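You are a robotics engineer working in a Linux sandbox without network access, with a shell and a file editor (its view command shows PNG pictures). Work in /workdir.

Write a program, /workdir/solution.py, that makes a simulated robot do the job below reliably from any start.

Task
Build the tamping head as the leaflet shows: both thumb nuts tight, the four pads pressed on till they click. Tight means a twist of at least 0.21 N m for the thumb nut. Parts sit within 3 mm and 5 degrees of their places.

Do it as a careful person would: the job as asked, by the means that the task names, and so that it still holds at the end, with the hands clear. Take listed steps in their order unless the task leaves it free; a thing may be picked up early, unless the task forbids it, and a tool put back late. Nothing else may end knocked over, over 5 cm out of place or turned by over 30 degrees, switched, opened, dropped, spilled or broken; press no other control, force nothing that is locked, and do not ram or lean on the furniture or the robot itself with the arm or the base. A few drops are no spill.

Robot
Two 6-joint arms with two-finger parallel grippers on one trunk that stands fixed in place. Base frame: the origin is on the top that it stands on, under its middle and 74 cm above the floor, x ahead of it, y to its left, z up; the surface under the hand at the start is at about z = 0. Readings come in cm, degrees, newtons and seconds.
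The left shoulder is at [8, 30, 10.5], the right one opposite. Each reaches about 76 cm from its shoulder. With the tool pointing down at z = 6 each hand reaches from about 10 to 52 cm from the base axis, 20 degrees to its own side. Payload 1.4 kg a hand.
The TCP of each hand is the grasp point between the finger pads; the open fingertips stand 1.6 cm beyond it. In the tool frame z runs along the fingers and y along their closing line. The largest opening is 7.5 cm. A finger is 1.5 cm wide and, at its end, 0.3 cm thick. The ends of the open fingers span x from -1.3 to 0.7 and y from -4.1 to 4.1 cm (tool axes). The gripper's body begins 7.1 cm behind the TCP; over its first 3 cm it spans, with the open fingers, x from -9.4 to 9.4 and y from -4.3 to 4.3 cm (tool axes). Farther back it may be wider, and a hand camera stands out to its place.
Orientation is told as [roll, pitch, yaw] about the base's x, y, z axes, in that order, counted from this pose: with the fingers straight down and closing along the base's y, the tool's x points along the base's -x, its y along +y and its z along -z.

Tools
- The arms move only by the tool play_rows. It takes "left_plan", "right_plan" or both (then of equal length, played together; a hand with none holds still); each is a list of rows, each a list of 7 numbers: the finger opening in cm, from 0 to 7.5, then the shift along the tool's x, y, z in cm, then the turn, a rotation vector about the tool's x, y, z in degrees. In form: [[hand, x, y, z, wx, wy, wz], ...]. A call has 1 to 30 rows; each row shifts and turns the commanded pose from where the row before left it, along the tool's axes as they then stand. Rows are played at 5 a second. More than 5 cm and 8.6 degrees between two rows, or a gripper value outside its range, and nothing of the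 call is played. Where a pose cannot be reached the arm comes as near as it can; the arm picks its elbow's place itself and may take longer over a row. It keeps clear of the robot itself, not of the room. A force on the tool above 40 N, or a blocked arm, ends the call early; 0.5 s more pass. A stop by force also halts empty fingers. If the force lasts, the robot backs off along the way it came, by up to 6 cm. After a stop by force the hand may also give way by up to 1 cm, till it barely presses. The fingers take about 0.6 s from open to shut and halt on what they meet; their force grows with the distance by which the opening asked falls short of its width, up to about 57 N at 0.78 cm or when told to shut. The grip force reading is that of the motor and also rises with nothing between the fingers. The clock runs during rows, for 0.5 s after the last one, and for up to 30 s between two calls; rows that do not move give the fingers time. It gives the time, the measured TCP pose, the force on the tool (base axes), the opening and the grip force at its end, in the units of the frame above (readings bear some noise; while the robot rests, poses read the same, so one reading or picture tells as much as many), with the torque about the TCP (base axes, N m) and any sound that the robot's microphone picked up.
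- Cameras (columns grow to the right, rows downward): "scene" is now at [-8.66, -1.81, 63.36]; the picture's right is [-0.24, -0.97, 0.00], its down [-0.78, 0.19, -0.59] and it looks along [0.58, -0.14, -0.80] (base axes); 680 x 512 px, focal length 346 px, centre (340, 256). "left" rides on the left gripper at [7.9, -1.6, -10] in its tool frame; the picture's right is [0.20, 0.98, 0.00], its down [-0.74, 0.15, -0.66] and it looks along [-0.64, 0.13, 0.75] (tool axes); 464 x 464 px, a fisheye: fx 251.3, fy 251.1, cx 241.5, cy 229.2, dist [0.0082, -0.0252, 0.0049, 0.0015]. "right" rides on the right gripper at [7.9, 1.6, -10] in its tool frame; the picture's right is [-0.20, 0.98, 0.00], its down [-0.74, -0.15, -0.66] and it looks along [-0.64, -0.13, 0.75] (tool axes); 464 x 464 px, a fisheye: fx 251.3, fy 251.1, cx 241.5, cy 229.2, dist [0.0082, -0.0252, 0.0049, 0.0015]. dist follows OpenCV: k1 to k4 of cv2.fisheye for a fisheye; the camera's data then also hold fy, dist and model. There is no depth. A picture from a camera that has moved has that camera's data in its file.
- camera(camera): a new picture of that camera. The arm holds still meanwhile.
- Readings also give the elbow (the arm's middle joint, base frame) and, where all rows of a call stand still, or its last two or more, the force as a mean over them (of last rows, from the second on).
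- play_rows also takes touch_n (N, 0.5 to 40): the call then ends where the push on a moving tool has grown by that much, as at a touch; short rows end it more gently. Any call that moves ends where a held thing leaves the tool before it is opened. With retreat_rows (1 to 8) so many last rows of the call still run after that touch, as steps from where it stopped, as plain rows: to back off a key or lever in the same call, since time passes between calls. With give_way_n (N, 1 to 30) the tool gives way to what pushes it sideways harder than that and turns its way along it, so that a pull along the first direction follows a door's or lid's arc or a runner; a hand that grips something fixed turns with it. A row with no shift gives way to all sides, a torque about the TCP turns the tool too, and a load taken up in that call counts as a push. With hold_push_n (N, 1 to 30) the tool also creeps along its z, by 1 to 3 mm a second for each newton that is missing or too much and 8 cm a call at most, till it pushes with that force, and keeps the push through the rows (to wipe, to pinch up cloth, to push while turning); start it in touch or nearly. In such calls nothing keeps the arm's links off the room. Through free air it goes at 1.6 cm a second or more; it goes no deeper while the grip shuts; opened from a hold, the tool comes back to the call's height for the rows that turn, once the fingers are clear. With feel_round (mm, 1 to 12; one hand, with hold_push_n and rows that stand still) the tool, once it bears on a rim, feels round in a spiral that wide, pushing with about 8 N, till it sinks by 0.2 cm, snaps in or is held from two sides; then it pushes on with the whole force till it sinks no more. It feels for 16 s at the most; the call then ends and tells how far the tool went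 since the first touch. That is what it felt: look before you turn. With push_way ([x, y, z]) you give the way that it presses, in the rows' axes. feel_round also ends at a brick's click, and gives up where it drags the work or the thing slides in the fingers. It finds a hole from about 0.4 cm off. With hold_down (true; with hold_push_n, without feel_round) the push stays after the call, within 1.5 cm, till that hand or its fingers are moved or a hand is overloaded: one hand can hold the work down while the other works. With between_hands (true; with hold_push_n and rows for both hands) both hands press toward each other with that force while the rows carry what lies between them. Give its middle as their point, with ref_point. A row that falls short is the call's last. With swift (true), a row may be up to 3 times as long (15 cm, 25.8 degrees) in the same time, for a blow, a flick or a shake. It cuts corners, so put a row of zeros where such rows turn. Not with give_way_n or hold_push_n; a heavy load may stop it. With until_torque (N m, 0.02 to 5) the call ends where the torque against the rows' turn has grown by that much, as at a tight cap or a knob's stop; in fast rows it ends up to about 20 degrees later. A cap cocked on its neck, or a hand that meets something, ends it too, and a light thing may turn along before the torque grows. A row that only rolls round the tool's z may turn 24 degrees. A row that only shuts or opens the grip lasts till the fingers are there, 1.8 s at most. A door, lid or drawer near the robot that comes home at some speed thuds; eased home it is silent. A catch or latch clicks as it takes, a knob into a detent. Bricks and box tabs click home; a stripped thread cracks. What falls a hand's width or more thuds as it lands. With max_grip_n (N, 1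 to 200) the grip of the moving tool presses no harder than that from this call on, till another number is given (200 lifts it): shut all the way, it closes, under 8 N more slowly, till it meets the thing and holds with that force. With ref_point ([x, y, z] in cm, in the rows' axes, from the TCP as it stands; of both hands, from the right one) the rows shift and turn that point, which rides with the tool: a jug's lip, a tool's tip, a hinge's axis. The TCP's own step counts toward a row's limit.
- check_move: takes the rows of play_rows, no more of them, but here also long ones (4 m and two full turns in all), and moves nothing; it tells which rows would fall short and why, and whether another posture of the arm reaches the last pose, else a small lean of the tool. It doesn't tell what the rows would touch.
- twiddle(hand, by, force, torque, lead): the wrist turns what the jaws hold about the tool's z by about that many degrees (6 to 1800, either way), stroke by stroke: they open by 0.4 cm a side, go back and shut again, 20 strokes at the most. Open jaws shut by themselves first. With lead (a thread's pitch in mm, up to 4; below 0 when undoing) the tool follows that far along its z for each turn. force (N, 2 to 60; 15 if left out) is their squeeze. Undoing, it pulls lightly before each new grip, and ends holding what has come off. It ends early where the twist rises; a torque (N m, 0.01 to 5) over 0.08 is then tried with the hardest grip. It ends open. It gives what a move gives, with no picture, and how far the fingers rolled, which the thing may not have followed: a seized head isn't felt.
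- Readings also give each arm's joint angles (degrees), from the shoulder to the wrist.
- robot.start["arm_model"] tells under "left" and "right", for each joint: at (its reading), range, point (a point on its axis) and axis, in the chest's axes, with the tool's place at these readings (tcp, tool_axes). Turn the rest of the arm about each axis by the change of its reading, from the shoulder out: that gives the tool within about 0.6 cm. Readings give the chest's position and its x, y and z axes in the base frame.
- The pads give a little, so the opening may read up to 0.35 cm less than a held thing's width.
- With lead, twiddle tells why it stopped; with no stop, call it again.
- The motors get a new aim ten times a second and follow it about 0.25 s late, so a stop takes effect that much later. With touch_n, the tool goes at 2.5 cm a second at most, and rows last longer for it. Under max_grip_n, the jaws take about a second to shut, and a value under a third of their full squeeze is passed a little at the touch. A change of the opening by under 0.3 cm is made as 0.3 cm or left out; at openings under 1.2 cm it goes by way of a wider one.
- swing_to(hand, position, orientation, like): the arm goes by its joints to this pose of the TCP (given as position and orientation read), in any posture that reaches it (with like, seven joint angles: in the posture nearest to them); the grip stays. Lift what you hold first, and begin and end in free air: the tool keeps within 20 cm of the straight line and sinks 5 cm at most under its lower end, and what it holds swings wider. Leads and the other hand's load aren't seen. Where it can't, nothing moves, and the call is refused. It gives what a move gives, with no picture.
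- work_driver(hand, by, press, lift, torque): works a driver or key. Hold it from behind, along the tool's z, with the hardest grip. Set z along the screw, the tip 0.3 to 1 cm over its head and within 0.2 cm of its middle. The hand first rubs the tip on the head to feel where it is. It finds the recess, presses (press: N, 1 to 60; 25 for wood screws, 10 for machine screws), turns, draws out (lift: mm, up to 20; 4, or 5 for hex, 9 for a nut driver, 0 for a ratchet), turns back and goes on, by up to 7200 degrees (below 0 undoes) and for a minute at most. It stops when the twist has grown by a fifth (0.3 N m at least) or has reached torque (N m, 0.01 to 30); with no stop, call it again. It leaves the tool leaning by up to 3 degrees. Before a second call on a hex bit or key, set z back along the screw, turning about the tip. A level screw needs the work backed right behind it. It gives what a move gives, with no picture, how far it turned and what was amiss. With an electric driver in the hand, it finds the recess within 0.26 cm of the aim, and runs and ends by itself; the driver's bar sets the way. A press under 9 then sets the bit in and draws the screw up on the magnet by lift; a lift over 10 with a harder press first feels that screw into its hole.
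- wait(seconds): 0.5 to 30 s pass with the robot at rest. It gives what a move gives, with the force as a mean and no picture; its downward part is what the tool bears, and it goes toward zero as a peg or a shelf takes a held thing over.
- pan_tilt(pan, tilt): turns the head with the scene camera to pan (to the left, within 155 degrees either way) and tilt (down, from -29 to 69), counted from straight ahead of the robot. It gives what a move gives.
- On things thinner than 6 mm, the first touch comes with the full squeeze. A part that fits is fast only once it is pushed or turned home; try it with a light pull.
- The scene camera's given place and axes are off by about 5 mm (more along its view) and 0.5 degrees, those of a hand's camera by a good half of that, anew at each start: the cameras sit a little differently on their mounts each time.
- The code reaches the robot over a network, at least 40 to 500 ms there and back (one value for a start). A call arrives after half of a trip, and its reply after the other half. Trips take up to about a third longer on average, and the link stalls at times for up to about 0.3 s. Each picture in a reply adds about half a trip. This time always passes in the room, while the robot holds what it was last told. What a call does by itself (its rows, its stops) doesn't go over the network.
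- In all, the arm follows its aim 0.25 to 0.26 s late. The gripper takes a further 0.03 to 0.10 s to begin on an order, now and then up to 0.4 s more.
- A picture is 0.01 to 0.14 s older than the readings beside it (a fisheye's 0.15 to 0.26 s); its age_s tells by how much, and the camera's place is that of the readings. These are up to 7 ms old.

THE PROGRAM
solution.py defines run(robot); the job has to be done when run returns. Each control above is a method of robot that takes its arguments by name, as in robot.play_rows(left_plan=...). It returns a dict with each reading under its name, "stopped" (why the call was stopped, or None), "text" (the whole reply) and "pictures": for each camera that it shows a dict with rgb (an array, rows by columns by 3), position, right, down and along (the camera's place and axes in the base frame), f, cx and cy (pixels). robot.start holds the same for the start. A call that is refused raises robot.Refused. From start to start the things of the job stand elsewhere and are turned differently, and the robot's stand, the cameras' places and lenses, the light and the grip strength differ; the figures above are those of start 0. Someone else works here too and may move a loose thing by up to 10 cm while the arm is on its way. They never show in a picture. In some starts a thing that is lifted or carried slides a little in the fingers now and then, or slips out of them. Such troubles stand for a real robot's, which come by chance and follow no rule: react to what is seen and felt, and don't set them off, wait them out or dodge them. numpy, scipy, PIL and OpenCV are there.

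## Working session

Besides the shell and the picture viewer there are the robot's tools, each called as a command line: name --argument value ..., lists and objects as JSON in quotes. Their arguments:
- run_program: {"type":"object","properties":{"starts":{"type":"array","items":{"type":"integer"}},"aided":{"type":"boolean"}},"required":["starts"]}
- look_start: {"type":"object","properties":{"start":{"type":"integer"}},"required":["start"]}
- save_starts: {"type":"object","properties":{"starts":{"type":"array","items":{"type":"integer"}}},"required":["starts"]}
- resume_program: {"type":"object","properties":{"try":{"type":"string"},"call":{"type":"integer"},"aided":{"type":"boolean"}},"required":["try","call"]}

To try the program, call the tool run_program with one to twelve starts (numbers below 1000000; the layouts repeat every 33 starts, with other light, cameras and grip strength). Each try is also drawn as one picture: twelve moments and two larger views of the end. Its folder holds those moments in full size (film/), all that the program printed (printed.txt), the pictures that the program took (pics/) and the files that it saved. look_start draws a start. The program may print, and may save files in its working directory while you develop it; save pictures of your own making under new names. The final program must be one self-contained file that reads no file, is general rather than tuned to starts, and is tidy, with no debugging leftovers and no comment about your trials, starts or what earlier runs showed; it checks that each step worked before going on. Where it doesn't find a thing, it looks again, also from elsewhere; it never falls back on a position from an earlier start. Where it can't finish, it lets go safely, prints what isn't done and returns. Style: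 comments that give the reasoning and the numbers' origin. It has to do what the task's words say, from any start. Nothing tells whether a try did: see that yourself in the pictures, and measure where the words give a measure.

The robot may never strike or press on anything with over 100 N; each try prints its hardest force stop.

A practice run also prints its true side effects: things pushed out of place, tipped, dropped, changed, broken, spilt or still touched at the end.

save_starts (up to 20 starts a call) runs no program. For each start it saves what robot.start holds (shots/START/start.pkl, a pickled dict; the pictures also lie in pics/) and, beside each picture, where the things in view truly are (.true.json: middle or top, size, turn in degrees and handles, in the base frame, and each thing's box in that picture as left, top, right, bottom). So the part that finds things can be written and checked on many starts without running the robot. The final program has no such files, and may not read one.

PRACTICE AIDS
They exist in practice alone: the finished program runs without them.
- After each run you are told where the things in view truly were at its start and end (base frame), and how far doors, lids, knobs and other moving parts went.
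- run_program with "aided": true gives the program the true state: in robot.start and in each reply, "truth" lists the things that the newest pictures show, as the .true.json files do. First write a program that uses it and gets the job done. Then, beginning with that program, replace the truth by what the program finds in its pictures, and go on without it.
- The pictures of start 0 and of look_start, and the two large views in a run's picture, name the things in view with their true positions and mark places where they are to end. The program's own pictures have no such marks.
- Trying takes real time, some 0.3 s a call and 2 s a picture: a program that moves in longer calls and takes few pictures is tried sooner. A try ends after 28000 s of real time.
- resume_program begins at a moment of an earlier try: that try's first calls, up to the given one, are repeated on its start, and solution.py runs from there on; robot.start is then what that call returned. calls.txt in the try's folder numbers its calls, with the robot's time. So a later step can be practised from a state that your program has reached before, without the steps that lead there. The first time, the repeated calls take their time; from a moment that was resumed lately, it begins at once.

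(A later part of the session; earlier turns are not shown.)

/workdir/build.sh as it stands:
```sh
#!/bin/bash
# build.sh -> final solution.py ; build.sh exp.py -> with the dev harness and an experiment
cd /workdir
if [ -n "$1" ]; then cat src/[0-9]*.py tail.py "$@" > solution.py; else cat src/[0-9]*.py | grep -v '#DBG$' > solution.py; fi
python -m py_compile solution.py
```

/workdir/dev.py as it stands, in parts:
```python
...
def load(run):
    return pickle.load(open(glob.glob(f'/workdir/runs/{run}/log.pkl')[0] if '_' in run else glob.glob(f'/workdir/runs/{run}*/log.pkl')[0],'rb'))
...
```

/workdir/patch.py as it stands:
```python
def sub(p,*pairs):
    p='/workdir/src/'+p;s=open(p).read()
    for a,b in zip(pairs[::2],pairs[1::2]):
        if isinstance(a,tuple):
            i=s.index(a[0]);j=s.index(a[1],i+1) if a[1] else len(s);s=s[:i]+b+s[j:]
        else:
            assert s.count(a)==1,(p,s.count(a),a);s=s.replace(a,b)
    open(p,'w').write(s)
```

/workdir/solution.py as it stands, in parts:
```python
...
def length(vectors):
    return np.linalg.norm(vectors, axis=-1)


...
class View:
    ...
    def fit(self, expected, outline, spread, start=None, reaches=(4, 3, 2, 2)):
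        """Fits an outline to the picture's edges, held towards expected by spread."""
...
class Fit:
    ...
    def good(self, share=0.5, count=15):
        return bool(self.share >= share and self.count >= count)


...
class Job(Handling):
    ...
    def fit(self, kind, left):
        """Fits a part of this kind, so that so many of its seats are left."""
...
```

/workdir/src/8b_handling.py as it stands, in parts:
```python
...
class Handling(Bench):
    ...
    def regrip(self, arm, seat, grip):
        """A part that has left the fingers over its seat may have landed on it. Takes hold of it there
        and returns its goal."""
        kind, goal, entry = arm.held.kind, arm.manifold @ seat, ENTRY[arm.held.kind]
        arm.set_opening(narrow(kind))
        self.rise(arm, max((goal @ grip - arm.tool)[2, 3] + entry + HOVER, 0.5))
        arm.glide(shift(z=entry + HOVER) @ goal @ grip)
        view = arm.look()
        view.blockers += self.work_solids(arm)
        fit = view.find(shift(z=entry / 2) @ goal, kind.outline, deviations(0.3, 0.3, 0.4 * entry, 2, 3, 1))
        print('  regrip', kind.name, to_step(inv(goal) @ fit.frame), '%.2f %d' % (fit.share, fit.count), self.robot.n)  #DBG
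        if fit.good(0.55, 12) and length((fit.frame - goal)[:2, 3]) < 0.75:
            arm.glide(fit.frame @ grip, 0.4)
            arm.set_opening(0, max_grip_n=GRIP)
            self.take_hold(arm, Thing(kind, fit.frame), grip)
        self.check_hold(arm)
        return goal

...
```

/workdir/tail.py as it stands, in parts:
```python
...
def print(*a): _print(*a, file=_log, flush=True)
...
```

run_program --starts '[300,301,302,303,304,305,306,307]' --aided true

```text
start 300: the program ran to its end; ended at 3760 s after 1050 calls; force stops 0; side effects: none; picture: runs/049_start300/film.png
truly, at the start (base frame, cm): air manifold middle [32.8, 7.3, 5.0], turned -128.0 degrees; cylinder barrel middle [36.8, 51.7, 2.5], turned 75.0 degrees; piston rod middle [54.6, 40.4, 3.8], turned -120.0 degrees; cylinder barrel middle [49.0, 28.6, 2.5], turned 120.0 degrees; piston rod middle [42.6, 32.2, 3.8], turned -144.0 degrees; cylinder barrel middle [23.0, 26.4, 2.5], turned -42.0 degrees; piston rod middle [42.8, 41.2, 3.8], turned 10.0 degrees; cylinder barrel middle [56.7, 48.1, 2.5], turned 146.0 degrees; piston rod middle [51.0, 17.2, 3.8], turned 37.0 degrees; guide plate middle [26.5, 17.1, 0.6], turned -138.0 degrees; tamping pad middle [16.2, 19.4, 1.3], turned 146.0 degrees; tamping pad middle [24.3, -13.8, 1.3], turned -90.0 degrees; tamping pad middle [33.8, -7.8, 1.3], turned 38.0 degrees; tamping pad middle [12.8, -22.4, 1.3], turned 101.0 degrees; thumb nut middle [42.8, 1.4, 0.9], turned 151.0 degrees; thumb nut middle [39.8, -4.2, 0.9], turned -94.0 degrees
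truly, at the end (base frame, cm): air manifold middle [32.8, 7.3, 5.0], turned -128.0 degrees; cylinder barrel middle [31.0, 5.0, 4.9], turned -53.0 degrees; piston rod middle [38.2, 14.5, 6.8], turned -157.0 degrees; cylinder barrel middle [34.6, 9.7, 4.9], turned 82.0 degrees; piston rod middle [31.0, 5.0, 6.8], turned 169.0 degrees; cylinder barrel middle [30.8, -6.1, 1.5], turned 149.0 degrees; piston rod middle [34.6, 9.7, 6.8], turned -58.0 degrees; cylinder barrel middle [38.3, 14.4, 4.9], turned 157.0 degrees; piston rod middle [31.7, -5.5, 1.1], turned 144.0 degrees; guide plate middle [26.5, 17.1, 0.6], turned -138.0 degrees; tamping pad middle [16.2, 19.4, 1.3], turned 146.0 degrees; tamping pad middle [24.3, -13.8, 1.3], turned -90.0 degrees; tamping pad middle [34.1, -8.1, 1.3], turned 49.0 degrees; tamping pad middle [12.8, -22.4, 1.3], turned 101.0 degrees; thumb nut middle [42.8, 1.4, 0.9], turned 151.0 degrees; thumb nut middle [39.8, -4.2, 0.9], turned -94.0 degrees
Trouble('no piston rod is to be seen') last ['trouble981', 'trouble1050'] troubles 12 real 2507

start 301: the simulator could not run this start; take another

start 302: the program ran to its end; ended at 1659 s after 762 calls; force stops 0; side effects: none; picture: runs/049_start302/film.png
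truly, at the start (base frame, cm): air manifold middle [32.8, -5.9, 5.0], turned -87.0 degrees; cylinder barrel middle [50.1, 11.9, 2.5], turned 124.0 degrees; piston rod middle [47.7, 27.2, 3.8], turned 111.0 degrees; cylinder barrel middle [24.1, 22.6, 2.5], turned -90.0 degrees; piston rod middle [19.7, 9.9, 3.8], turned -65.0 degrees; cylinder barrel middle [49.8, 0.9, 2.5], turned -157.0 degrees; piston rod middle [20.3, 38.2, 3.8], turned 124.0 degrees; cylinder barrel middle [32.6, 36.4, 2.5], turned -78.0 degrees; piston rod middle [44.5, -7.6, 3.8], turned -132.0 degrees; guide plate middle [11.0, 2.1, 0.6], turned 101.0 degrees; tamping pad middle [37.8, -28.0, 1.3], turned -148.0 degrees; tamping pad middle [22.0, -14.0, 1.3], turned -124.0 degrees; tamping pad middle [45.8, -17.6, 1.3], turned 103.0 degrees; tamping pad middle [26.8, -25.8, 1.3], turned 14.0 degrees; thumb nut middle [43.7, -0.8, 0.9], turned 53.0 degrees; thumb nut middle [41.8, -42.3, 0.9], turned 35.0 degrees
truly, at the end (base frame, cm): air manifold middle [32.8, -5.9, 5.0], turned -87.0 degrees; cylinder barrel middle [32.9, -8.9, 4.9], turned 97.0 degrees; piston rod middle [32.6, -2.9, 6.8], turned 65.0 degrees; cylinder barrel middle [32.3, 3.1, 4.9], turned -143.0 degrees; cylinder barrel middle [33.4, -14.9, 4.9], turned -147.0 degrees; piston rod middle [32.3, 3.1, 6.8], turned 46.0 degrees; cylinder barrel middle [32.6, -2.9, 4.9], turned -146.0 degrees; guide plate middle [32.8, -5.9, 8.0], turned 93.0 degrees; tamping pad middle [32.9, -8.9, 10.9], turned -115.0 degrees; tamping pad middle [33.3, -14.9, 10.9], turned -133.0 degrees; tamping pad middle [32.3, 3.1, 10.9], turned 126.0 degrees; tamping pad middle [32.6, -2.9, 10.9], turned 47.0 degrees; thumb nut middle [32.0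, 7.8, 9.4], turned 44.0 degrees; thumb nut middle [33.6, -19.6, 9.4], turned 35.0 degrees
ok last ['pad0', 'end'] troubles 1 real 1809

start 303: the program ran to its end; ended at 3343 s after 1024 calls; force stops 0; side effects: none; picture: runs/049_start303/film.png
truly, at the start (base frame, cm): air manifold middle [37.0, -1.2, 5.0], turned -93.0 degrees; cylinder barrel middle [26.3, 12.1, 2.5], turned 167.0 degrees; piston rod middle [28.7, 31.3, 3.8], turned -120.0 degrees; cylinder barrel middle [20.2, 2.9, 2.5], turned -135.0 degrees; piston rod middle [34.8, 26.6, 3.8], turned -94.0 degrees; cylinder barrel middle [20.6, 15.9, 2.5], turned 61.0 degrees; piston rod middle [45.6, -1.6, 3.8], turned -36.0 degrees; cylinder barrel middle [10.2, 15.2, 2.5], turned -163.0 degrees; piston rod middle [44.8, 42.2, 3.8], turned 56.0 degrees; guide plate middle [13.2, -7.9, 0.6], turned -93.0 degrees; tamping pad middle [46.9, -34.8, 1.3], turned 53.0 degrees; tamping pad middle [25.8, -13.6, 1.3], turned 148.0 degrees; tamping pad middle [24.0, -24.3, 1.3], turned -174.0 degrees; tamping pad middle [57.1, -20.6, 1.3], turned 134.0 degrees; thumb nut middle [45.7, 7.4, 0.9], turned -21.0 degrees; thumb nut middle [46.6, -20.8, 0.9], turned -3.0 degrees
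truly, at the end (base frame, cm): air manifold middle [37.0, -1.2, 5.0], turned -93.0 degrees; cylinder barrel middle [36.5, -10.2, 4.9], turned 173.0 degrees; piston rod middle [36.5, -10.2, 6.8], turned 177.0 degrees; cylinder barrel middle [37.1, 1.8, 4.9], turned -146.0 degrees; piston rod middle [37.7, -4.3, 6.9], turned -130.0 degrees; cylinder barrel middle [37.5, -4.2, 5.2], turned 12.0 degrees; piston rod middle [37.1, 1.8, 6.8], turned -39.0 degrees; cylinder barrel middle [37.4, 7.8, 4.9], turned 135.0 degrees; piston rod middle [37.5, 7.8, 6.8], turned 13.0 degrees; guide plate middle [13.2, -7.9, 0.6], turned -93.0 degrees; tamping pad middle [46.9, -34.8, 1.3], turned 53.0 degrees; tamping pad middle [25.8, -13.6, 1.3], turned 148.0 degrees; tamping pad middle [24.0, -24.3, 1.3], turned -174.0 degrees; tamping pad middle [57.1, -20.6, 1.3], turned 134.0 degrees; thumb nut middle [45.7, 7.4, 0.9], turned -21.0 degrees; thumb nut middle [46.6, -20.8, 0.9], turned -3.0 degrees
Trouble('no piston rod is to be seen') last ['trouble949', 'trouble1024'] troubles 14 real 2280

start 304: the program ran to its end; ended at 1801 s after 781 calls; force stops 0; side effects: none; picture: runs/049_start304/film.png
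truly, at the start (base frame, cm): air manifold middle [38.4, -14.8, 5.0], turned -90.0 degrees; cylinder barrel middle [20.0, 7.8, 2.5], turned 101.0 degrees; piston rod middle [27.6, 12.8, 3.8], turned -36.0 degrees; cylinder barrel middle [11.4, 0.4, 2.5], turned -18.0 degrees; piston rod middle [31.4, -15.1, 3.8], turned -73.0 degrees; cylinder barrel middle [10.3, 13.1, 2.5], turned 46.0 degrees; piston rod middle [31.6, 27.3, 3.8], turned 54.0 degrees; cylinder barrel middle [51.2, 26.6, 2.5], turned 126.0 degrees; piston rod middle [51.2, 9.2, 3.8], turned -37.0 degrees; guide plate middle [23.9, -12.8, 0.6], turned -87.0 degrees; tamping pad middle [12.5, -9.0, 1.3], turned 175.0 degrees; tamping pad middle [33.3, -52.9, 1.3], turned -73.0 degrees; tamping pad middle [13.5, -23.4, 1.3], turned -65.0 degrees; tamping pad middle [22.1, -39.1, 1.3], turned 156.0 degrees; thumb nut middle [34.5, -35.2, 0.9], turned 147.0 degrees; thumb nut middle [40.0, -34.9, 0.9], turned -174.0 degrees
truly, at the end (base frame, cm): air manifold middle [38.4, -14.8, 5.0], turned -90.0 degrees; cylinder barrel middle [38.5, -11.8, 4.9], turned 83.0 degrees; piston rod middle [38.4, -17.8, 6.8], turned -75.0 degrees; cylinder barrel middle [38.4, -23.8, 4.9], turned -8.0 degrees; piston rod middle [38.3, -23.8, 6.8], turned -83.0 degrees; cylinder barrel middle [38.4, -17.8, 4.9], turned -14.0 degrees; piston rod middle [38.5, -5.8, 6.8], turned 12.0 degrees; cylinder barrel middle [38.4, -5.8, 4.9], turned 56.0 degrees; piston rod middle [38.5, -11.8, 6.8], turned -68.0 degrees; guide plate middle [38.5, -14.8, 8.0], turned -90.0 degrees; tamping pad middle [38.5, -5.8, 10.9], turned -175.0 degrees; tamping pad middle [38.4, -17.8, 10.9], turned -24.0 degrees; tamping pad middle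 [38.3, -23.8, 10.9], turned -175.0 degrees; tamping pad middle [38.5, -11.8, 10.9], turned -75.0 degrees; thumb nut middle [38.4, -28.5, 9.4], turned -173.0 degrees; thumb nut middle [38.5, -1.1, 9.4], turned 116.0 degrees
ok last ['pad0', 'end'] troubles 1 real 2115

start 305: the program ran to its end; ended at 1908 s after 841 calls; force stops 0; side effects: none; picture: runs/049_start305/film.png
truly, at the start (base frame, cm): air manifold middle [38.2, 14.6, 5.0], turned -134.0 degrees; cylinder barrel middle [37.0, -2.0, 2.5], turned -105.0 degrees; piston rod middle [52.2, 35.5, 3.8], turned -55.0 degrees; piston rod middle [47.1, 11.6, 3.8], turned 86.0 degrees; cylinder barrel middle [43.5, 31.8, 2.5], turned 165.0 degrees; piston rod middle [56.8, 39.2, 3.8], turned 167.0 degrees; cylinder barrel middle [36.1, 43.2, 2.5], turned 65.0 degrees; piston rod middle [53.1, 12.7, 3.8], turned 137.0 degrees; guide plate middle [26.7, 19.5, 0.6], turned -148.0 degrees; tamping pad middle [19.7, -14.4, 1.3], turned 58.0 degrees; tamping pad middle [21.3, 0.0, 1.3], turned 37.0 degrees; tamping pad middle [7.0, -15.3, 1.3], turned -41.0 degrees; tamping pad middle [26.1, -21.0, 1.3], turned 178.0 degrees; thumb nut middle [25.4, -9.3, 0.9], turned 102.0 degrees; thumb nut middle [16.0, -7.7, 0.9], turned -137.0 degrees; piston seals carton middle [26.9, -46.7, 4.0], turned -139.0 degrees
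truly, at the end (base frame, cm): air manifold middle [38.2, 14.6, 5.0], turned -134.0 degrees; cylinder barrel middle [32.0, 8.1, 4.9], turned -99.0 degrees; cylinder barrel middle [44.4, 21.1, 4.9], turned -34.0 degrees; cylinder barrel middle [40.2, 16.8, 4.9], turned 141.0 degrees; cylinder barrel middle [36.2, 12.4, 4.9], turned 71.0 degrees; guide plate middle [38.2, 14.6, 8.0], turned -134.0 degrees; tamping pad middle [32.0, 8.1, 10.9], turned 65.0 degrees; tamping pad middle [36.2, 12.4, 10.9], turned 83.0 degrees; tamping pad middle [40.2, 16.7, 10.9], turned 16.0 degrees; tamping pad middle [44.3, 21.1, 10.9], turned -78.0 degrees; thumb nut middle [28.8, 4.7, 9.5], turned 114.0 degrees; thumb nut middle [47.6, 24.5, 9.4], turned -136.0 degrees
ok last ['pad0', 'end'] troubles 5 real 2108

start 306: the program ran to its end; ended at 1831 s after 786 calls; force stops 0; side effects: none; picture: runs/049_start306/film.png
truly, at the start (base frame, cm): air manifold middle [39.6, 17.3, 5.0], turned -133.0 degrees; cylinder barrel middle [37.1, 40.3, 2.5], turned -116.0 degrees; piston rod middle [58.5, 40.8, 3.8], turned -55.0 degrees; cylinder barrel middle [59.6, 55.7, 2.5], turned 33.0 degrees; piston rod middle [46.7, 38.8, 3.8], turned -63.0 degrees; cylinder barrel middle [52.1, 6.3, 2.5], turned -93.0 degrees; piston rod middle [56.0, 18.7, 3.8], turned -94.0 degrees; cylinder barrel middle [41.1, 7.7, 2.5], turned -145.0 degrees; piston rod middle [75.6, 41.2, 3.8], turned 48.0 degrees; guide plate middle [33.6, 22.9, 0.6], turned -136.0 degrees; tamping pad middle [13.4, -2.1, 1.3], turned 14.0 degrees; tamping pad middle [20.1, -20.1, 1.3], turned -21.0 degrees; tamping pad middle [46.4, -0.7, 1.3], turned -122.0 degrees; tamping pad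 middle [31.5, -4.5, 1.3], turned 96.0 degrees; thumb nut middle [17.2, 23.1, 0.9], turned -83.0 degrees; thumb nut middle [8.7, 5.1, 0.9], turned 101.0 degrees
truly, at the end (base frame, cm): air manifold middle [39.6, 17.3, 5.0], turned -133.0 degrees; cylinder barrel middle [41.6, 19.5, 4.9], turned -148.0 degrees; cylinder barrel middle [37.5, 15.2, 4.9], turned -40.0 degrees; cylinder barrel middle [45.7, 23.9, 4.9], turned -46.0 degrees; cylinder barrel middle [33.4, 10.8, 4.9], turned -140.0 degrees; guide plate middle [39.5, 17.4, 8.0], turned -133.0 degrees; tamping pad middle [33.4, 10.8, 10.9], turned 152.0 degrees; tamping pad middle [45.6, 23.9, 10.9], turned 97.0 degrees; tamping pad middle [37.5, 15.2, 10.9], turned -114.0 degrees; tamping pad middle [41.6, 19.5, 10.9], turned 153.0 degrees; thumb nut middle [30.2, 7.3, 9.5], turned -86.0 degrees; thumb nut middle [48.9, 27.4, 9.4], turned 152.0 degrees
ok last ['pad0', 'end'] troubles 2 real 2049

start 307: the program ran to its end; ended at 4170 s after 1202 calls; force stops 0; side effects: none; picture: runs/049_start307/film.png
truly, at the start (base frame, cm): air manifold middle [30.8, -0.5, 5.0], turned -89.0 degrees; cylinder barrel middle [15.9, -0.8, 2.5], turned -9.0 degrees; piston rod middle [42.0, 12.7, 3.8], turned -140.0 degrees; cylinder barrel middle [49.2, 31.0, 2.5], turned 81.0 degrees; piston rod middle [44.2, 7.1, 3.8], turned -93.0 degrees; cylinder barrel middle [9.8, -6.0, 2.5], turned 116.0 degrees; piston rod middle [51.5, -2.3, 3.8], turned 136.0 degrees; cylinder barrel middle [28.8, 34.2, 2.5], turned -18.0 degrees; piston rod middle [12.4, 17.5, 3.8], turned 146.0 degrees; guide plate middle [23.0, -2.0, 0.6], turned -90.0 degrees; tamping pad middle [36.6, -27.7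, 1.3], turned -163.0 degrees; tamping pad middle [21.1, -24.1, 1.3], turned -98.0 degrees; tamping pad middle [43.6, -1.2, 1.3], turned 164.0 degrees; tamping pad middle [39.1, -21.0, 1.3], turned 179.0 degrees; thumb nut middle [48.4, -40.1, 0.9], turned -47.0 degrees; thumb nut middle [28.6, -31.8, 0.9], turned 17.0 degrees
truly, at the end (base frame, cm): air manifold middle [30.8, -0.5, 5.0], turned -89.0 degrees; cylinder barrel middle [30.1, 4.6, 5.3], turned -26.0 degrees; piston rod middle [30.6, 8.5, 6.8], turned -149.0 degrees; cylinder barrel middle [30.9, -3.5, 4.9], turned 17.0 degrees; piston rod middle [30.0, 5.4, 6.3], turned -118.0 degrees; cylinder barrel middle [30.9, -9.5, 4.9], turned -174.0 degrees; piston rod middle [30.9, -9.4, 6.8], turned 147.0 degrees; cylinder barrel middle [30.6, 8.6, 4.9], turned -87.0 degrees; piston rod middle [30.9, -3.5, 6.8], turned 136.0 degrees; guide plate middle [23.0, -2.0, 0.6], turned -90.0 degrees; tamping pad middle [36.6, -27.7, 1.3], turned -163.0 degrees; tamping pad middle [21.1, -24.1, 1.3], turned -98.0 degrees; tamping pad middle [43.6, -1.2, 1.3], turned 164.0 degrees; tamping pad middle [39.1, -21.0, 1.3], turned 179.0 degrees; thumb nut middle [48.4, -40.1, 0.9], turned -47.0 degrees; thumb nut middle [28.6, -31.8, 0.9], turned 17.0 degrees
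Trouble('no piston rod is to be seen') last ['trouble1129', 'trouble1202'] troubles 13 real 2640
```

```bash
cd /workdir && cp final_046.py solution.py; for s in 300 302 303 304 305 306 307; do echo == $s; grep -E "DROP|regrip|TROUBLE|STILL" runs/049_start$s/log.txt | cut -c1-150 | head -16; done; ls runs/049_start301 2>&1 | head
```

```text
== 300
DROP barrel deep False 69
  regrip barrel [ 0.11  0.03 -0.03 -0.23  2.65  0.01] 1.00 70 76
DROP piston rod deep False 273
  regrip piston rod [-0.06  0.38 -0.68 -2.13 -0.27  0.  ] 0.57 16 280
TROUBLE a piston rod has slipped out of the hand 283 ~~~~~~~~~~~~~~~^^^^^
TROUBLE no piston rod is to be seen 360 ~~~~~~~~~~~^^^^^^
TROUBLE no piston rod is to be seen 429 ~~~~~~~~~~~^^^^^^
TROUBLE no piston rod is to be seen 498 ~~~~~~~~~~~^^^^^^
TROUBLE no piston rod is to be seen 567 ~~~~~~~~~~~^^^^^^
TROUBLE no piston rod is to be seen 636 ~~~~~~~~~~~^^^^^^
TROUBLE no piston rod is to be seen 705 ~~~~~~~~~~~^^^^^^
TROUBLE no piston rod is to be seen 774 ~~~~~~~~~~~^^^^^^
TROUBLE no piston rod is to be seen 843 ~~~~~~~~~~~^^^^^^
TROUBLE no piston rod is to be seen 912 ~~~~~~~~~~~^^^^^^
TROUBLE no piston rod is to be seen 981 ~~~~~~~~~~~^^^^^^
TROUBLE no piston rod is to be seen 1050 ~~~~~~~~~~~^^^^^^
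== 302
TROUBLE a barrel rests otherwise than it seemed to 54 ~~~~~~~~~~^^^^^^^^^^^^^^^^^
DROP barrel deep True 79
  regrip barrel [ 0.07  0.04  0.02 -1.85  1.08 -0.07] 0.99 69 86
DROP piston rod deep False 291
  regrip piston rod [-0.02 -0.05  0.17  0.32 -0.03  0.  ] 0.92 23 298
DROP guide plate deep True 328
  regrip guide plate [ 0.03 -0.01 -0.07  1.07 -0.04  0.02] 0.96 175 335
DROP thumb nut deep False 385
  regrip thumb nut [0.03 0.09 0.83 0.65 1.38 0.01] 1.00 56 392
DROP pad deep False 685
  regrip pad [-0.02 -0.13  0.04  0.24  0.23 -0.  ] 0.91 51 692
== 303
DROP barrel deep False 120
  regrip barrel [ 0.16 -0.09 -0.17 -0.74  2.51 -0.07] 0.90 63 127
DROP piston rod deep False 256
  regrip piston rod [-0.01  0.3   5.83 -2.71  0.02 -0.  ] 0.30 18 263
TROUBLE a piston rod has slipped out of the hand 263 ~~~~~~~~~~~~~~~^^^^^
TROUBLE a piston rod is not where it was 284 ~~~~~~~~~~^^^^^^^^^^^^^^^^^
TROUBLE no piston rod is to be seen 471 ~~~~~~~~~~~^^^^^^
TROUBLE no piston rod is to be seen 545 ~~~~~~~~~~~^^^^^^
TROUBLE no piston rod is to be seen 620 ~~~~~~~~~~~^^^^^^
TROUBLE no piston rod is to be seen 694 ~~~~~~~~~~~^^^^^^
TROUBLE a piston rod is not where it was 709 ~~~~~~~~~~^^^^^^^^^^^^^^^^^
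TROUBLE a piston rod is not where it was 725 ~~~~~~~~~~^^^^^^^^^^^^^^^^^
TROUBLE a piston rod is not where it was 742 ~~~~~~~~~~^^^^^^^^^^^^^^^^^
TROUBLE a piston rod is not where it was 772 ~~~~~~~~~~^^^^^^^^^^^^^^^^^
TROUBLE a piston rod is not where it was 797 ~~~~~~~~~~^^^^^^^^^^^^^^^^^
TROUBLE no piston rod is to be seen 874 ~~~~~~~~~~~^^^^^^
== 304
DROP barrel deep False 68
  regrip barrel [ 0.29 -0.02 -0.01 -0.84  2.42 -0.05] 1.00 70 75
DROP piston rod deep True 204
  regrip piston rod [-0.01 -0.1   0.36  0.35 -0.19  0.  ] 0.77 20 211
TROUBLE a guide plate rests otherwise than it seemed to 282 ~~~~~~~~~~^^^^^^^^^^^^^^^^^
DROP guide plate deep True 336
  regrip guide plate [ 0.05 -0.02 -0.02  0.58 -0.11 -0.22] 0.95 176 343
DROP thumb nut deep False 367
  regrip thumb nut [ 0.08  0.02  0.77  0.54  0.37 -0.  ] 0.98 55 374
DROP pad deep True 711
  regrip pad [-0.04  0.04  0.06  0.68  0.21 -0.  ] 0.86 48 718
== 305
DROP barrel deep False 96
  regrip barrel [ 0.14 -0.01 -0.09  0.08  1.68  0.03] 0.97 68 103
DROP piston rod deep True 279
  regrip piston rod [-0.09 -0.06  0.28  0.34 -0.73  0.  ] 0.85 22 286
DROP guide plate deep True 312
  regrip guide plate [ 0.05  0.02  0.01 -0.42 -0.19 -0.03] 1.00 188 319
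DROP thumb nut deep True 367
  regrip thumb nut [-0.1  -0.05  0.78 -0.1  -0.26  0.  ] 0.98 55 374
DROP pad deep True 643
  regrip pad [-0.01  0.06  0.13 -0.11  0.36 -0.01] 0.89 50 650
TROUBLE a pad rests otherwise than it seemed to 669 ~~~~~~~~~~^^^^^^^^^^^^^^^^^
TROUBLE the left arm was stopped on its way 741 ~~~~~~~~~~~^^^^^^^^^^^^^^^^^^
TROUBLE the way to a place is barred 751 ^^^^^^^^^^^^^^^^^^^^^^^^^^^^^^^^^^^^^^^^
TROUBLE the hand does not get down to a pad 769 ~~~~~~~~~^^^^^^^^^^^^^^^^^
TROUBLE the left arm was stopped on its way 778 ~~~~~~~~~~~^^^^^^^^^^^^^^^^^^
== 306
TROUBLE a barrel rests otherwise than it seemed to 54 ~~~~~~~~~~^^^^^^^^^^^^^^^^^
DROP barrel deep False 71
  regrip barrel [ 0.09  0.09 -0.1  -0.24  0.36 -0.01] 0.98 64 78
TROUBLE a place is out of reach 138 ^^^^^^^^^^^^^^^^^^^^^^^^^^^^^^^^^^^^^^^^
DROP piston rod deep True 311
  regrip piston rod [-0.08  0.09  0.37 -0.56 -0.85 -0.  ] 0.73 19 318
DROP guide plate deep True 345
  regrip guide plate [-0.    0.04 -0.01 -0.21 -0.03 -0.17] 1.00 202 352
DROP thumb nut deep True 382
  regrip thumb nut [ 0.03  0.05  0.95 -0.06  0.61  0.  ] 1.00 56 389
DROP pad deep False 710
  regrip pad [ 0.02  0.08  0.13  0.37 -0.29 -0.  ] 0.93 52 717
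== 307
DROP barrel deep True 93
  regrip barrel [ 0.1  -0.03 -0.06 -1.    1.08 -0.05] 0.96 67 100
DROP piston rod deep True 204
  regrip piston rod [-0.    0.    2.18  0.    0.    0.  ] 0.00 0 211
TROUBLE a piston rod has slipped out of the hand 211 ~~~~~~~~~~~~~~~^^^^^
TROUBLE no piston rod is to be seen 419 ~~~~~~~~~~~^^^^^^
TROUBLE no piston rod is to be seen 490 ~~~~~~~~~~~^^^^^^
TROUBLE no piston rod is to be seen 561 ~~~~~~~~~~~^^^^^^
TROUBLE no piston rod is to be seen 632 ~~~~~~~~~~~^^^^^^
TROUBLE no piston rod is to be seen 703 ~~~~~~~~~~~^^^^^^
TROUBLE no piston rod is to be seen 774 ~~~~~~~~~~~^^^^^^
TROUBLE no piston rod is to be seen 845 ~~~~~~~~~~~^^^^^^
TROUBLE no piston rod is to be seen 916 ~~~~~~~~~~~^^^^^^
TROUBLE no piston rod is to be seen 987 ~~~~~~~~~~~^^^^^^
TROUBLE no piston rod is to be seen 1058 ~~~~~~~~~~~^^^^^^
TROUBLE no piston rod is to be seen 1129 ~~~~~~~~~~~^^^^^^
ls: cannot access 'runs/049_start301': No such file or directory
```

```bash
cd /workdir && cat > q.py <<'EOF'
import pickle, sys, numpy as np, cv2
ims=[]
for s, lo, hi in [(300,268,290),(303,250,270),(307,198,216)]:
    L = pickle.load(open('runs/049_start%d/log.pkl'%s,'rb'))
    print('==', s)
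    for n,t in sorted(L['truth'].items()):
        if lo<=n<=hi:
            t = t if isinstance(t,list) else t['things']
            print(n, [(x['name'][:4], x['centre'], x.get('tilt')) for x in t if x['name'] in ('cylinder barrel','piston rod') and x['centre'][2]>4.2 and (x.get('tilt') or x['centre'][2]>7)])
    row=[np.asarray(v['pic']['rgb']) for v in L['views'] if lo<=v['n']<=hi][:4]
    print([v['n'] for v in L['views'] if lo<=v['n']<=hi][:4])
    while len(row)<4: row.append(row[0]*0)
    ims.append(np.hstack(row))
    for c in L['calls']:
        if lo<=c[0]<=hi and c[1]!='camera':
            side = 'left' if c[2].get('left_plan') else 'right'
            print('   ', c[0], c[1], side, c[3].get(side+'_position'), c[3].get(side+'_orientation'), c[3].get(side+'_finger_gap'), c[3].get('heard'))
cv2.imwrite('v/q.png', np.vstack(ims)[...,::-1])
EOF
python q.py
```

```text
== 300
268 []
271 [('pist', [27.3, 0.3, 12.5], 0)]
273 [('pist', [27.3, 0.2, 11.5], 3)]
280 []
283 []
289 []
[268, 271, 273, 280]
    269 play_rows left [50.83, 17.59, 10.5] [-0.5, -19.7, -11.6] 1.07 None
    270 play_rows left [27.42, 0.89, 15.83] [-0.3, -19.4, -49.4] 1.07 None
    272 play_rows left [27.4, 0.96, 14.82] [-0.5, -22.5, -49.2] 1.07 None
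    274 play_rows left [27.43, 0.94, 14.93] [-0.2, -22.8, -49.3] 2.08 None
    275 play_rows left [27.58, 0.84, 19.11] [-0.3, -23.2, -49.2] 2.08 None
    276 play_rows left [27.6, 0.85, 19.14] [-0.3, -23.3, -49.1] 0.0 None
    277 play_rows left [27.57, 0.82, 19.15] [-0.3, -23.3, -49.2] 2.7 None
    278 play_rows left [27.71, 0.59, 19.67] [-0.3, -23.7, -49.2] 2.7 None
    279 play_rows left [27.53, 0.94, 15.92] [-0.8, -19.5, -49.0] 2.7 None
    281 play_rows left [27.97, 1.25, 9.61] [-2.7, -20.7, -48.3] 2.7 None
    282 play_rows left [27.95, 1.23, 9.6] [-3.0, -20.7, -48.3] 0.0 None
    284 play_rows left [27.93, 1.21, 9.61] [-2.9, -20.7, -48.4] 0.0 None
    285 play_rows left [27.92, 1.21, 9.63] [-2.9, -20.7, -48.4] 1.5 None
    286 play_rows left [27.92, 1.27, 11.08] [-2.9, -20.4, -48.3] 1.5 None
    287 play_rows left [27.37, -1.03, 18.66] [-12.5, 34.9, 52.7] 1.5 None
    288 play_rows left [27.56, -1.15, 18.53] [-12.5, 35.0, 52.9] 1.5 None
    290 play_rows left [25.47, 35.54, 50.06] [12.1, -79.7, 3.2] 1.5 None
== 303
250 []
254 [('pist', [36.7, -4.2, 13.2], 1)]
256 [('pist', [36.7, -4.3, 12.0], 1)]
263 [('pist', [37.7, -4.3, 6.9], 9), ('cyli', [37.5, -4.2, 5.2], 11)]
267 [('pist', [37.7, -4.3, 6.9], 9), ('cyli', [37.5, -4.2, 5.2], 11)]
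270 [('pist', [37.7, -4.3, 6.9], 9), ('cyli', [37.5, -4.2, 5.2], 11)]
[250, 254, 256, 263]
    251 play_rows left [34.4, 26.45, 11.01] [0.5, -23.1, -11.2] 1.1 None
    252 play_rows left [34.95, -3.43, 20.22] [0.6, -27.4, -54.6] 1.1 None
    253 play_rows left [36.03, -4.69, 17.2] [0.2, -23.8, -54.5] 1.1 None
    255 play_rows left [36.02, -4.71, 16.1] [0.1, -24.4, -54.4] 1.1 None
    257 play_rows left [36.01, -4.73, 16.07] [0.2, -24.4, -54.5] 2.09 None
    258 play_rows left [36.11, -4.83, 20.6] [0.3, -25.6, -54.5] 2.09 None
    259 play_rows left [36.26, -4.94, 21.04] [0.4, -26.4, -54.6] 0.0 None
    260 play_rows left [36.35, -5.09, 21.44] [0.5, -27.3, -54.6] 2.7 None
    261 play_rows left [36.39, -5.12, 21.21] [0.3, -26.0, -54.5] 2.7 None
    262 play_rows left [36.01, -4.81, 16.77] [0.0, -23.1, -54.5] 2.7 None
    264 play_rows left [29.17, 34.45, 49.69] [7.4, -78.7, 3.1] 2.7 None
    265 play_rows left [26.55, 35.57, 50.9] [10.3, -82.1, 4.8] 2.7 None
    266 play_rows right [34.33, -3.37, 18.6] [14.3, 33.8, -65.4] 5.8 None
    268 play_rows right [25.87, -35.91, 51.29] [2.2, -82.5, -19.0] 5.8 None
    269 pan_tilt right [25.78, -35.95, 51.23] [1.8, -82.3, -18.8] 5.8 None
== 307
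198 []
201 [('pist', [30.8, 2.4, 12.7], 2)]
203 [('pist', [30.7, 2.5, 11.7], 3)]
211 [('cyli', [30.1, 4.6, 5.3], 31), ('pist', [30.0, 5.3, 6.3], 34), ('cyli', [30.6, 8.6, 4.9], 1)]
214 [('cyli', [30.1, 4.6, 5.3], 31), ('pist', [30.0, 5.3, 6.3], 34), ('cyli', [30.6, 8.6, 4.9], 1)]
[198, 201, 203, 211]
    199 play_rows left [44.06, 7.57, 10.33] [1.1, -18.5, -31.9] 1.08 None
    200 play_rows left [30.72, 3.27, 15.51] [1.3, -20.6, -50.8] 1.08 None
    202 play_rows left [30.61, 3.36, 14.59] [1.4, -21.8, -51.0] 1.08 None
    204 play_rows left [30.71, 3.27, 13.25] [1.3, -19.5, -51.0] 1.08 None
    205 play_rows left [30.72, 3.28, 13.27] [1.3, -19.5, -50.9] 2.08 None
    206 play_rows left [30.86, 3.1, 17.4] [1.3, -20.1, -51.0] 2.08 None
    207 play_rows left [30.86, 3.09, 17.36] [1.3, -20.0, -51.0] 0.0 None
    208 play_rows left [30.86, 3.08, 17.36] [1.3, -20.0, -51.0] 2.7 None
    209 play_rows left [30.92, 3.0, 17.83] [1.3, -20.2, -51.0] 2.7 None
    210 play_rows left [30.77, 3.17, 15.73] [1.3, -21.0, -51.0] 2.7 None
    212 play_rows left [30.38, 0.99, 18.24] [-11.6, 33.8, 59.0] 2.7 None
    213 play_rows left [30.42, 1.03, 18.26] [-11.6, 33.9, 59.2] 2.7 None
    215 play_rows left [25.84, 35.63, 49.71] [7.4, -79.0, 8.5] 2.7 None
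    216 pan_tilt right [25.55, -35.86, 51.72] [-26.0, -83.1, 9.8] 5.83 None
```

View /workdir/v/q.png

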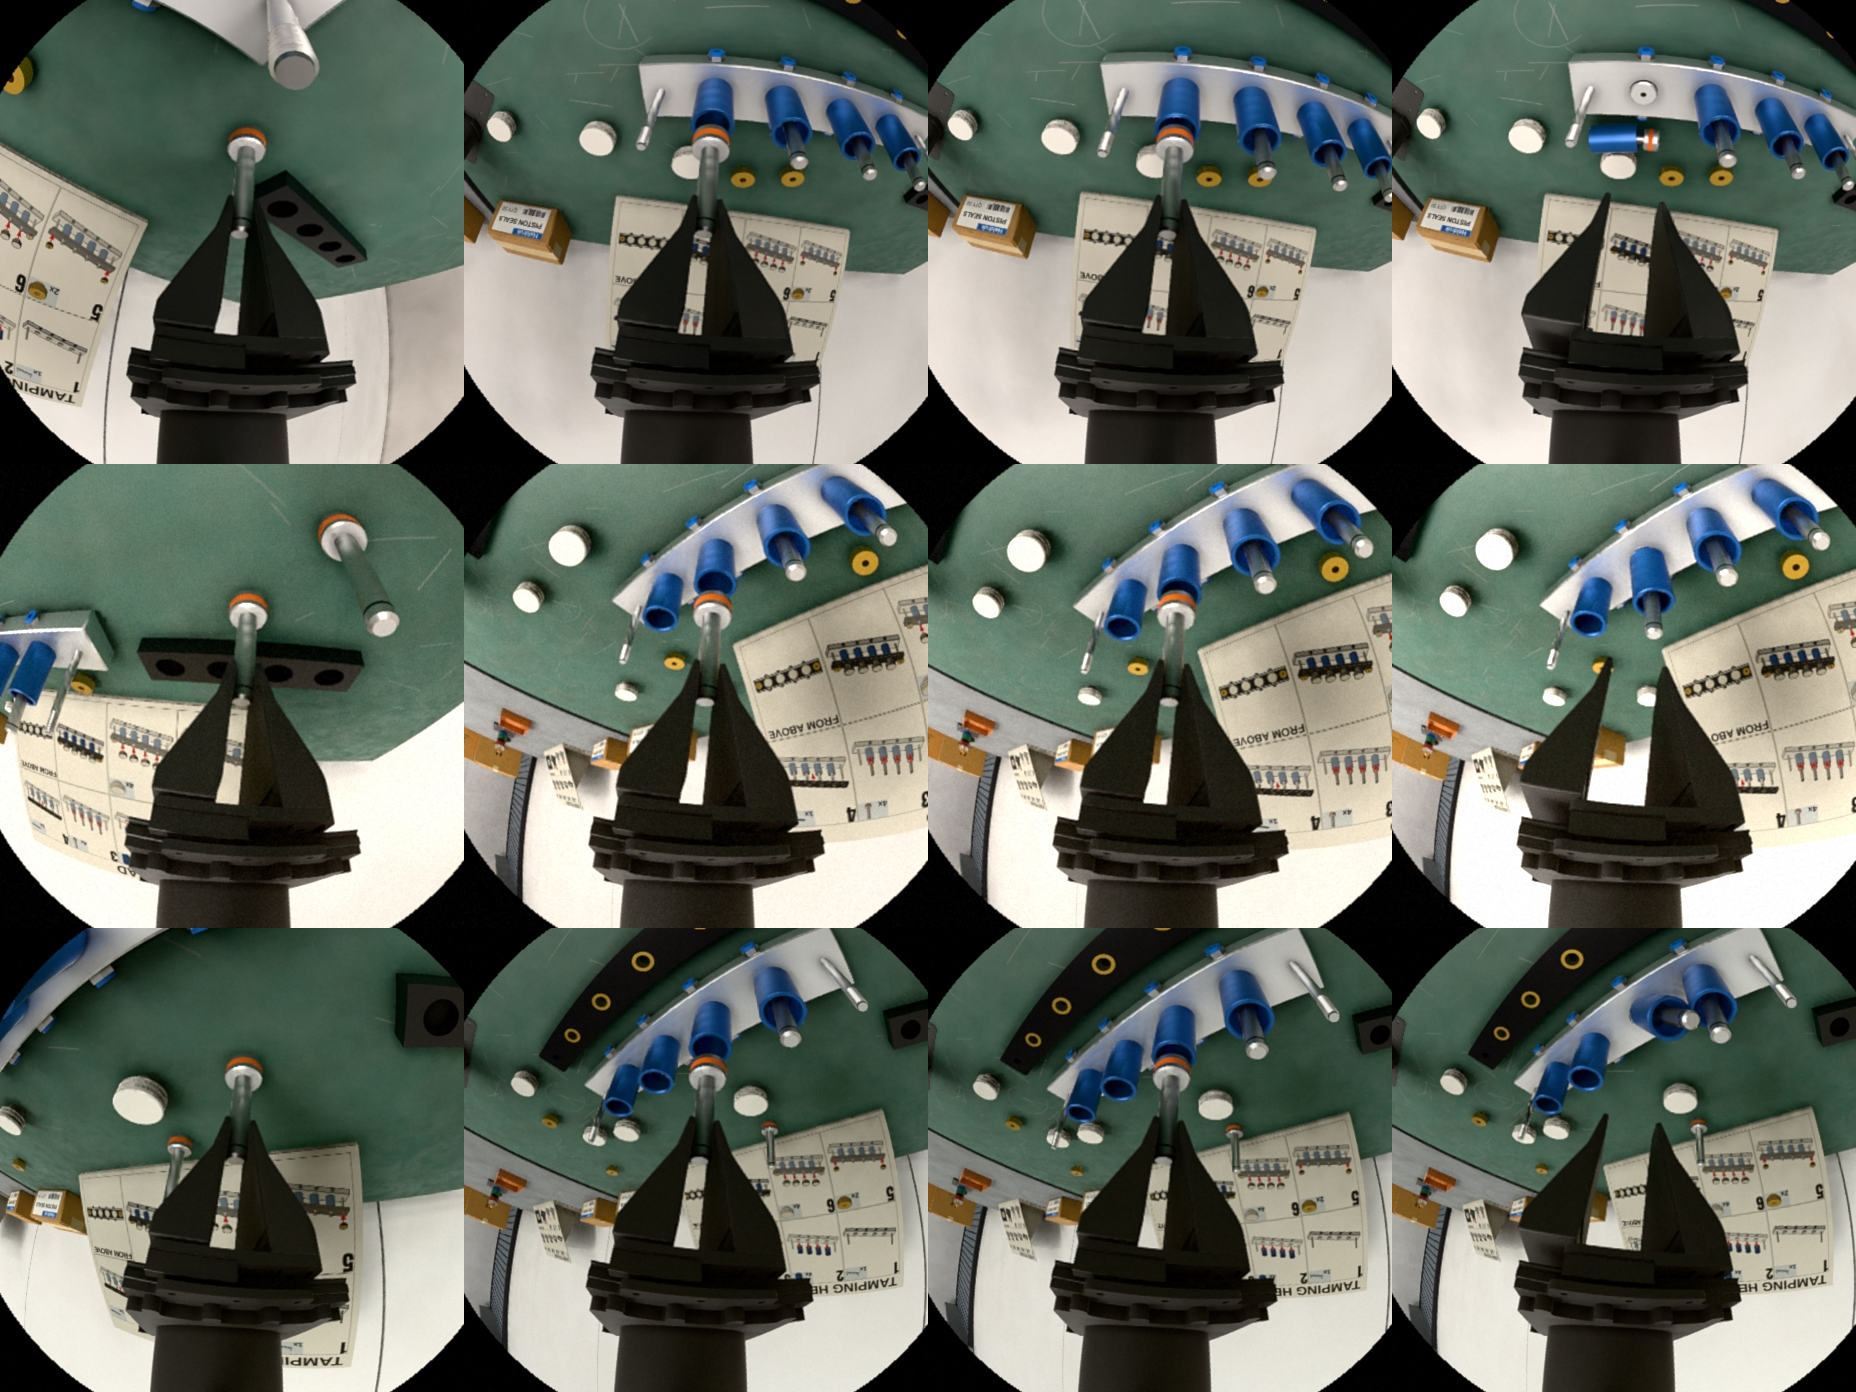

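```bash
cd /workdir && python - <<'EOF'
from patch import sub
sub('8b_handling.py', "if fit.good(0.55, 12) and length((fit.frame - goal)", "if fit.good(0.65, 12) and length((fit.frame - goal)")
EOF
./build.sh && python lint.py && cp solution.py final_050.py && rm -rf src_050 && cp -r src src_050 && grep -n "0.65, 12" solution.py; grep -n "print(" solution.py; awk 'length>120' solution.py | wc -l
```

```text
once: []
unused in manifold_outline {'eye'}
unused in leaflet_outline {'eye'}
undefined: set()
2418 lines
2050:        if fit.good(0.65, 12) and length((fit.frame - goal)[:2, 3]) < 0.75:
2367:            print(f'A step has failed, as {reason}.')
2410:            print(f"Giving up, as {trouble}. Not done: {', '.join(name for name, *_ in steps[number:])}.")
2413:        print('The tamping head is built.')
2417:        print(f'The hands could not be withdrawn, as {trouble}.')
0
```

```bash
cd /workdir && cmp solution.py final_050.py && echo same; ls runs | tail -3
```

```text
same
049_start305
049_start306
049_start307
```

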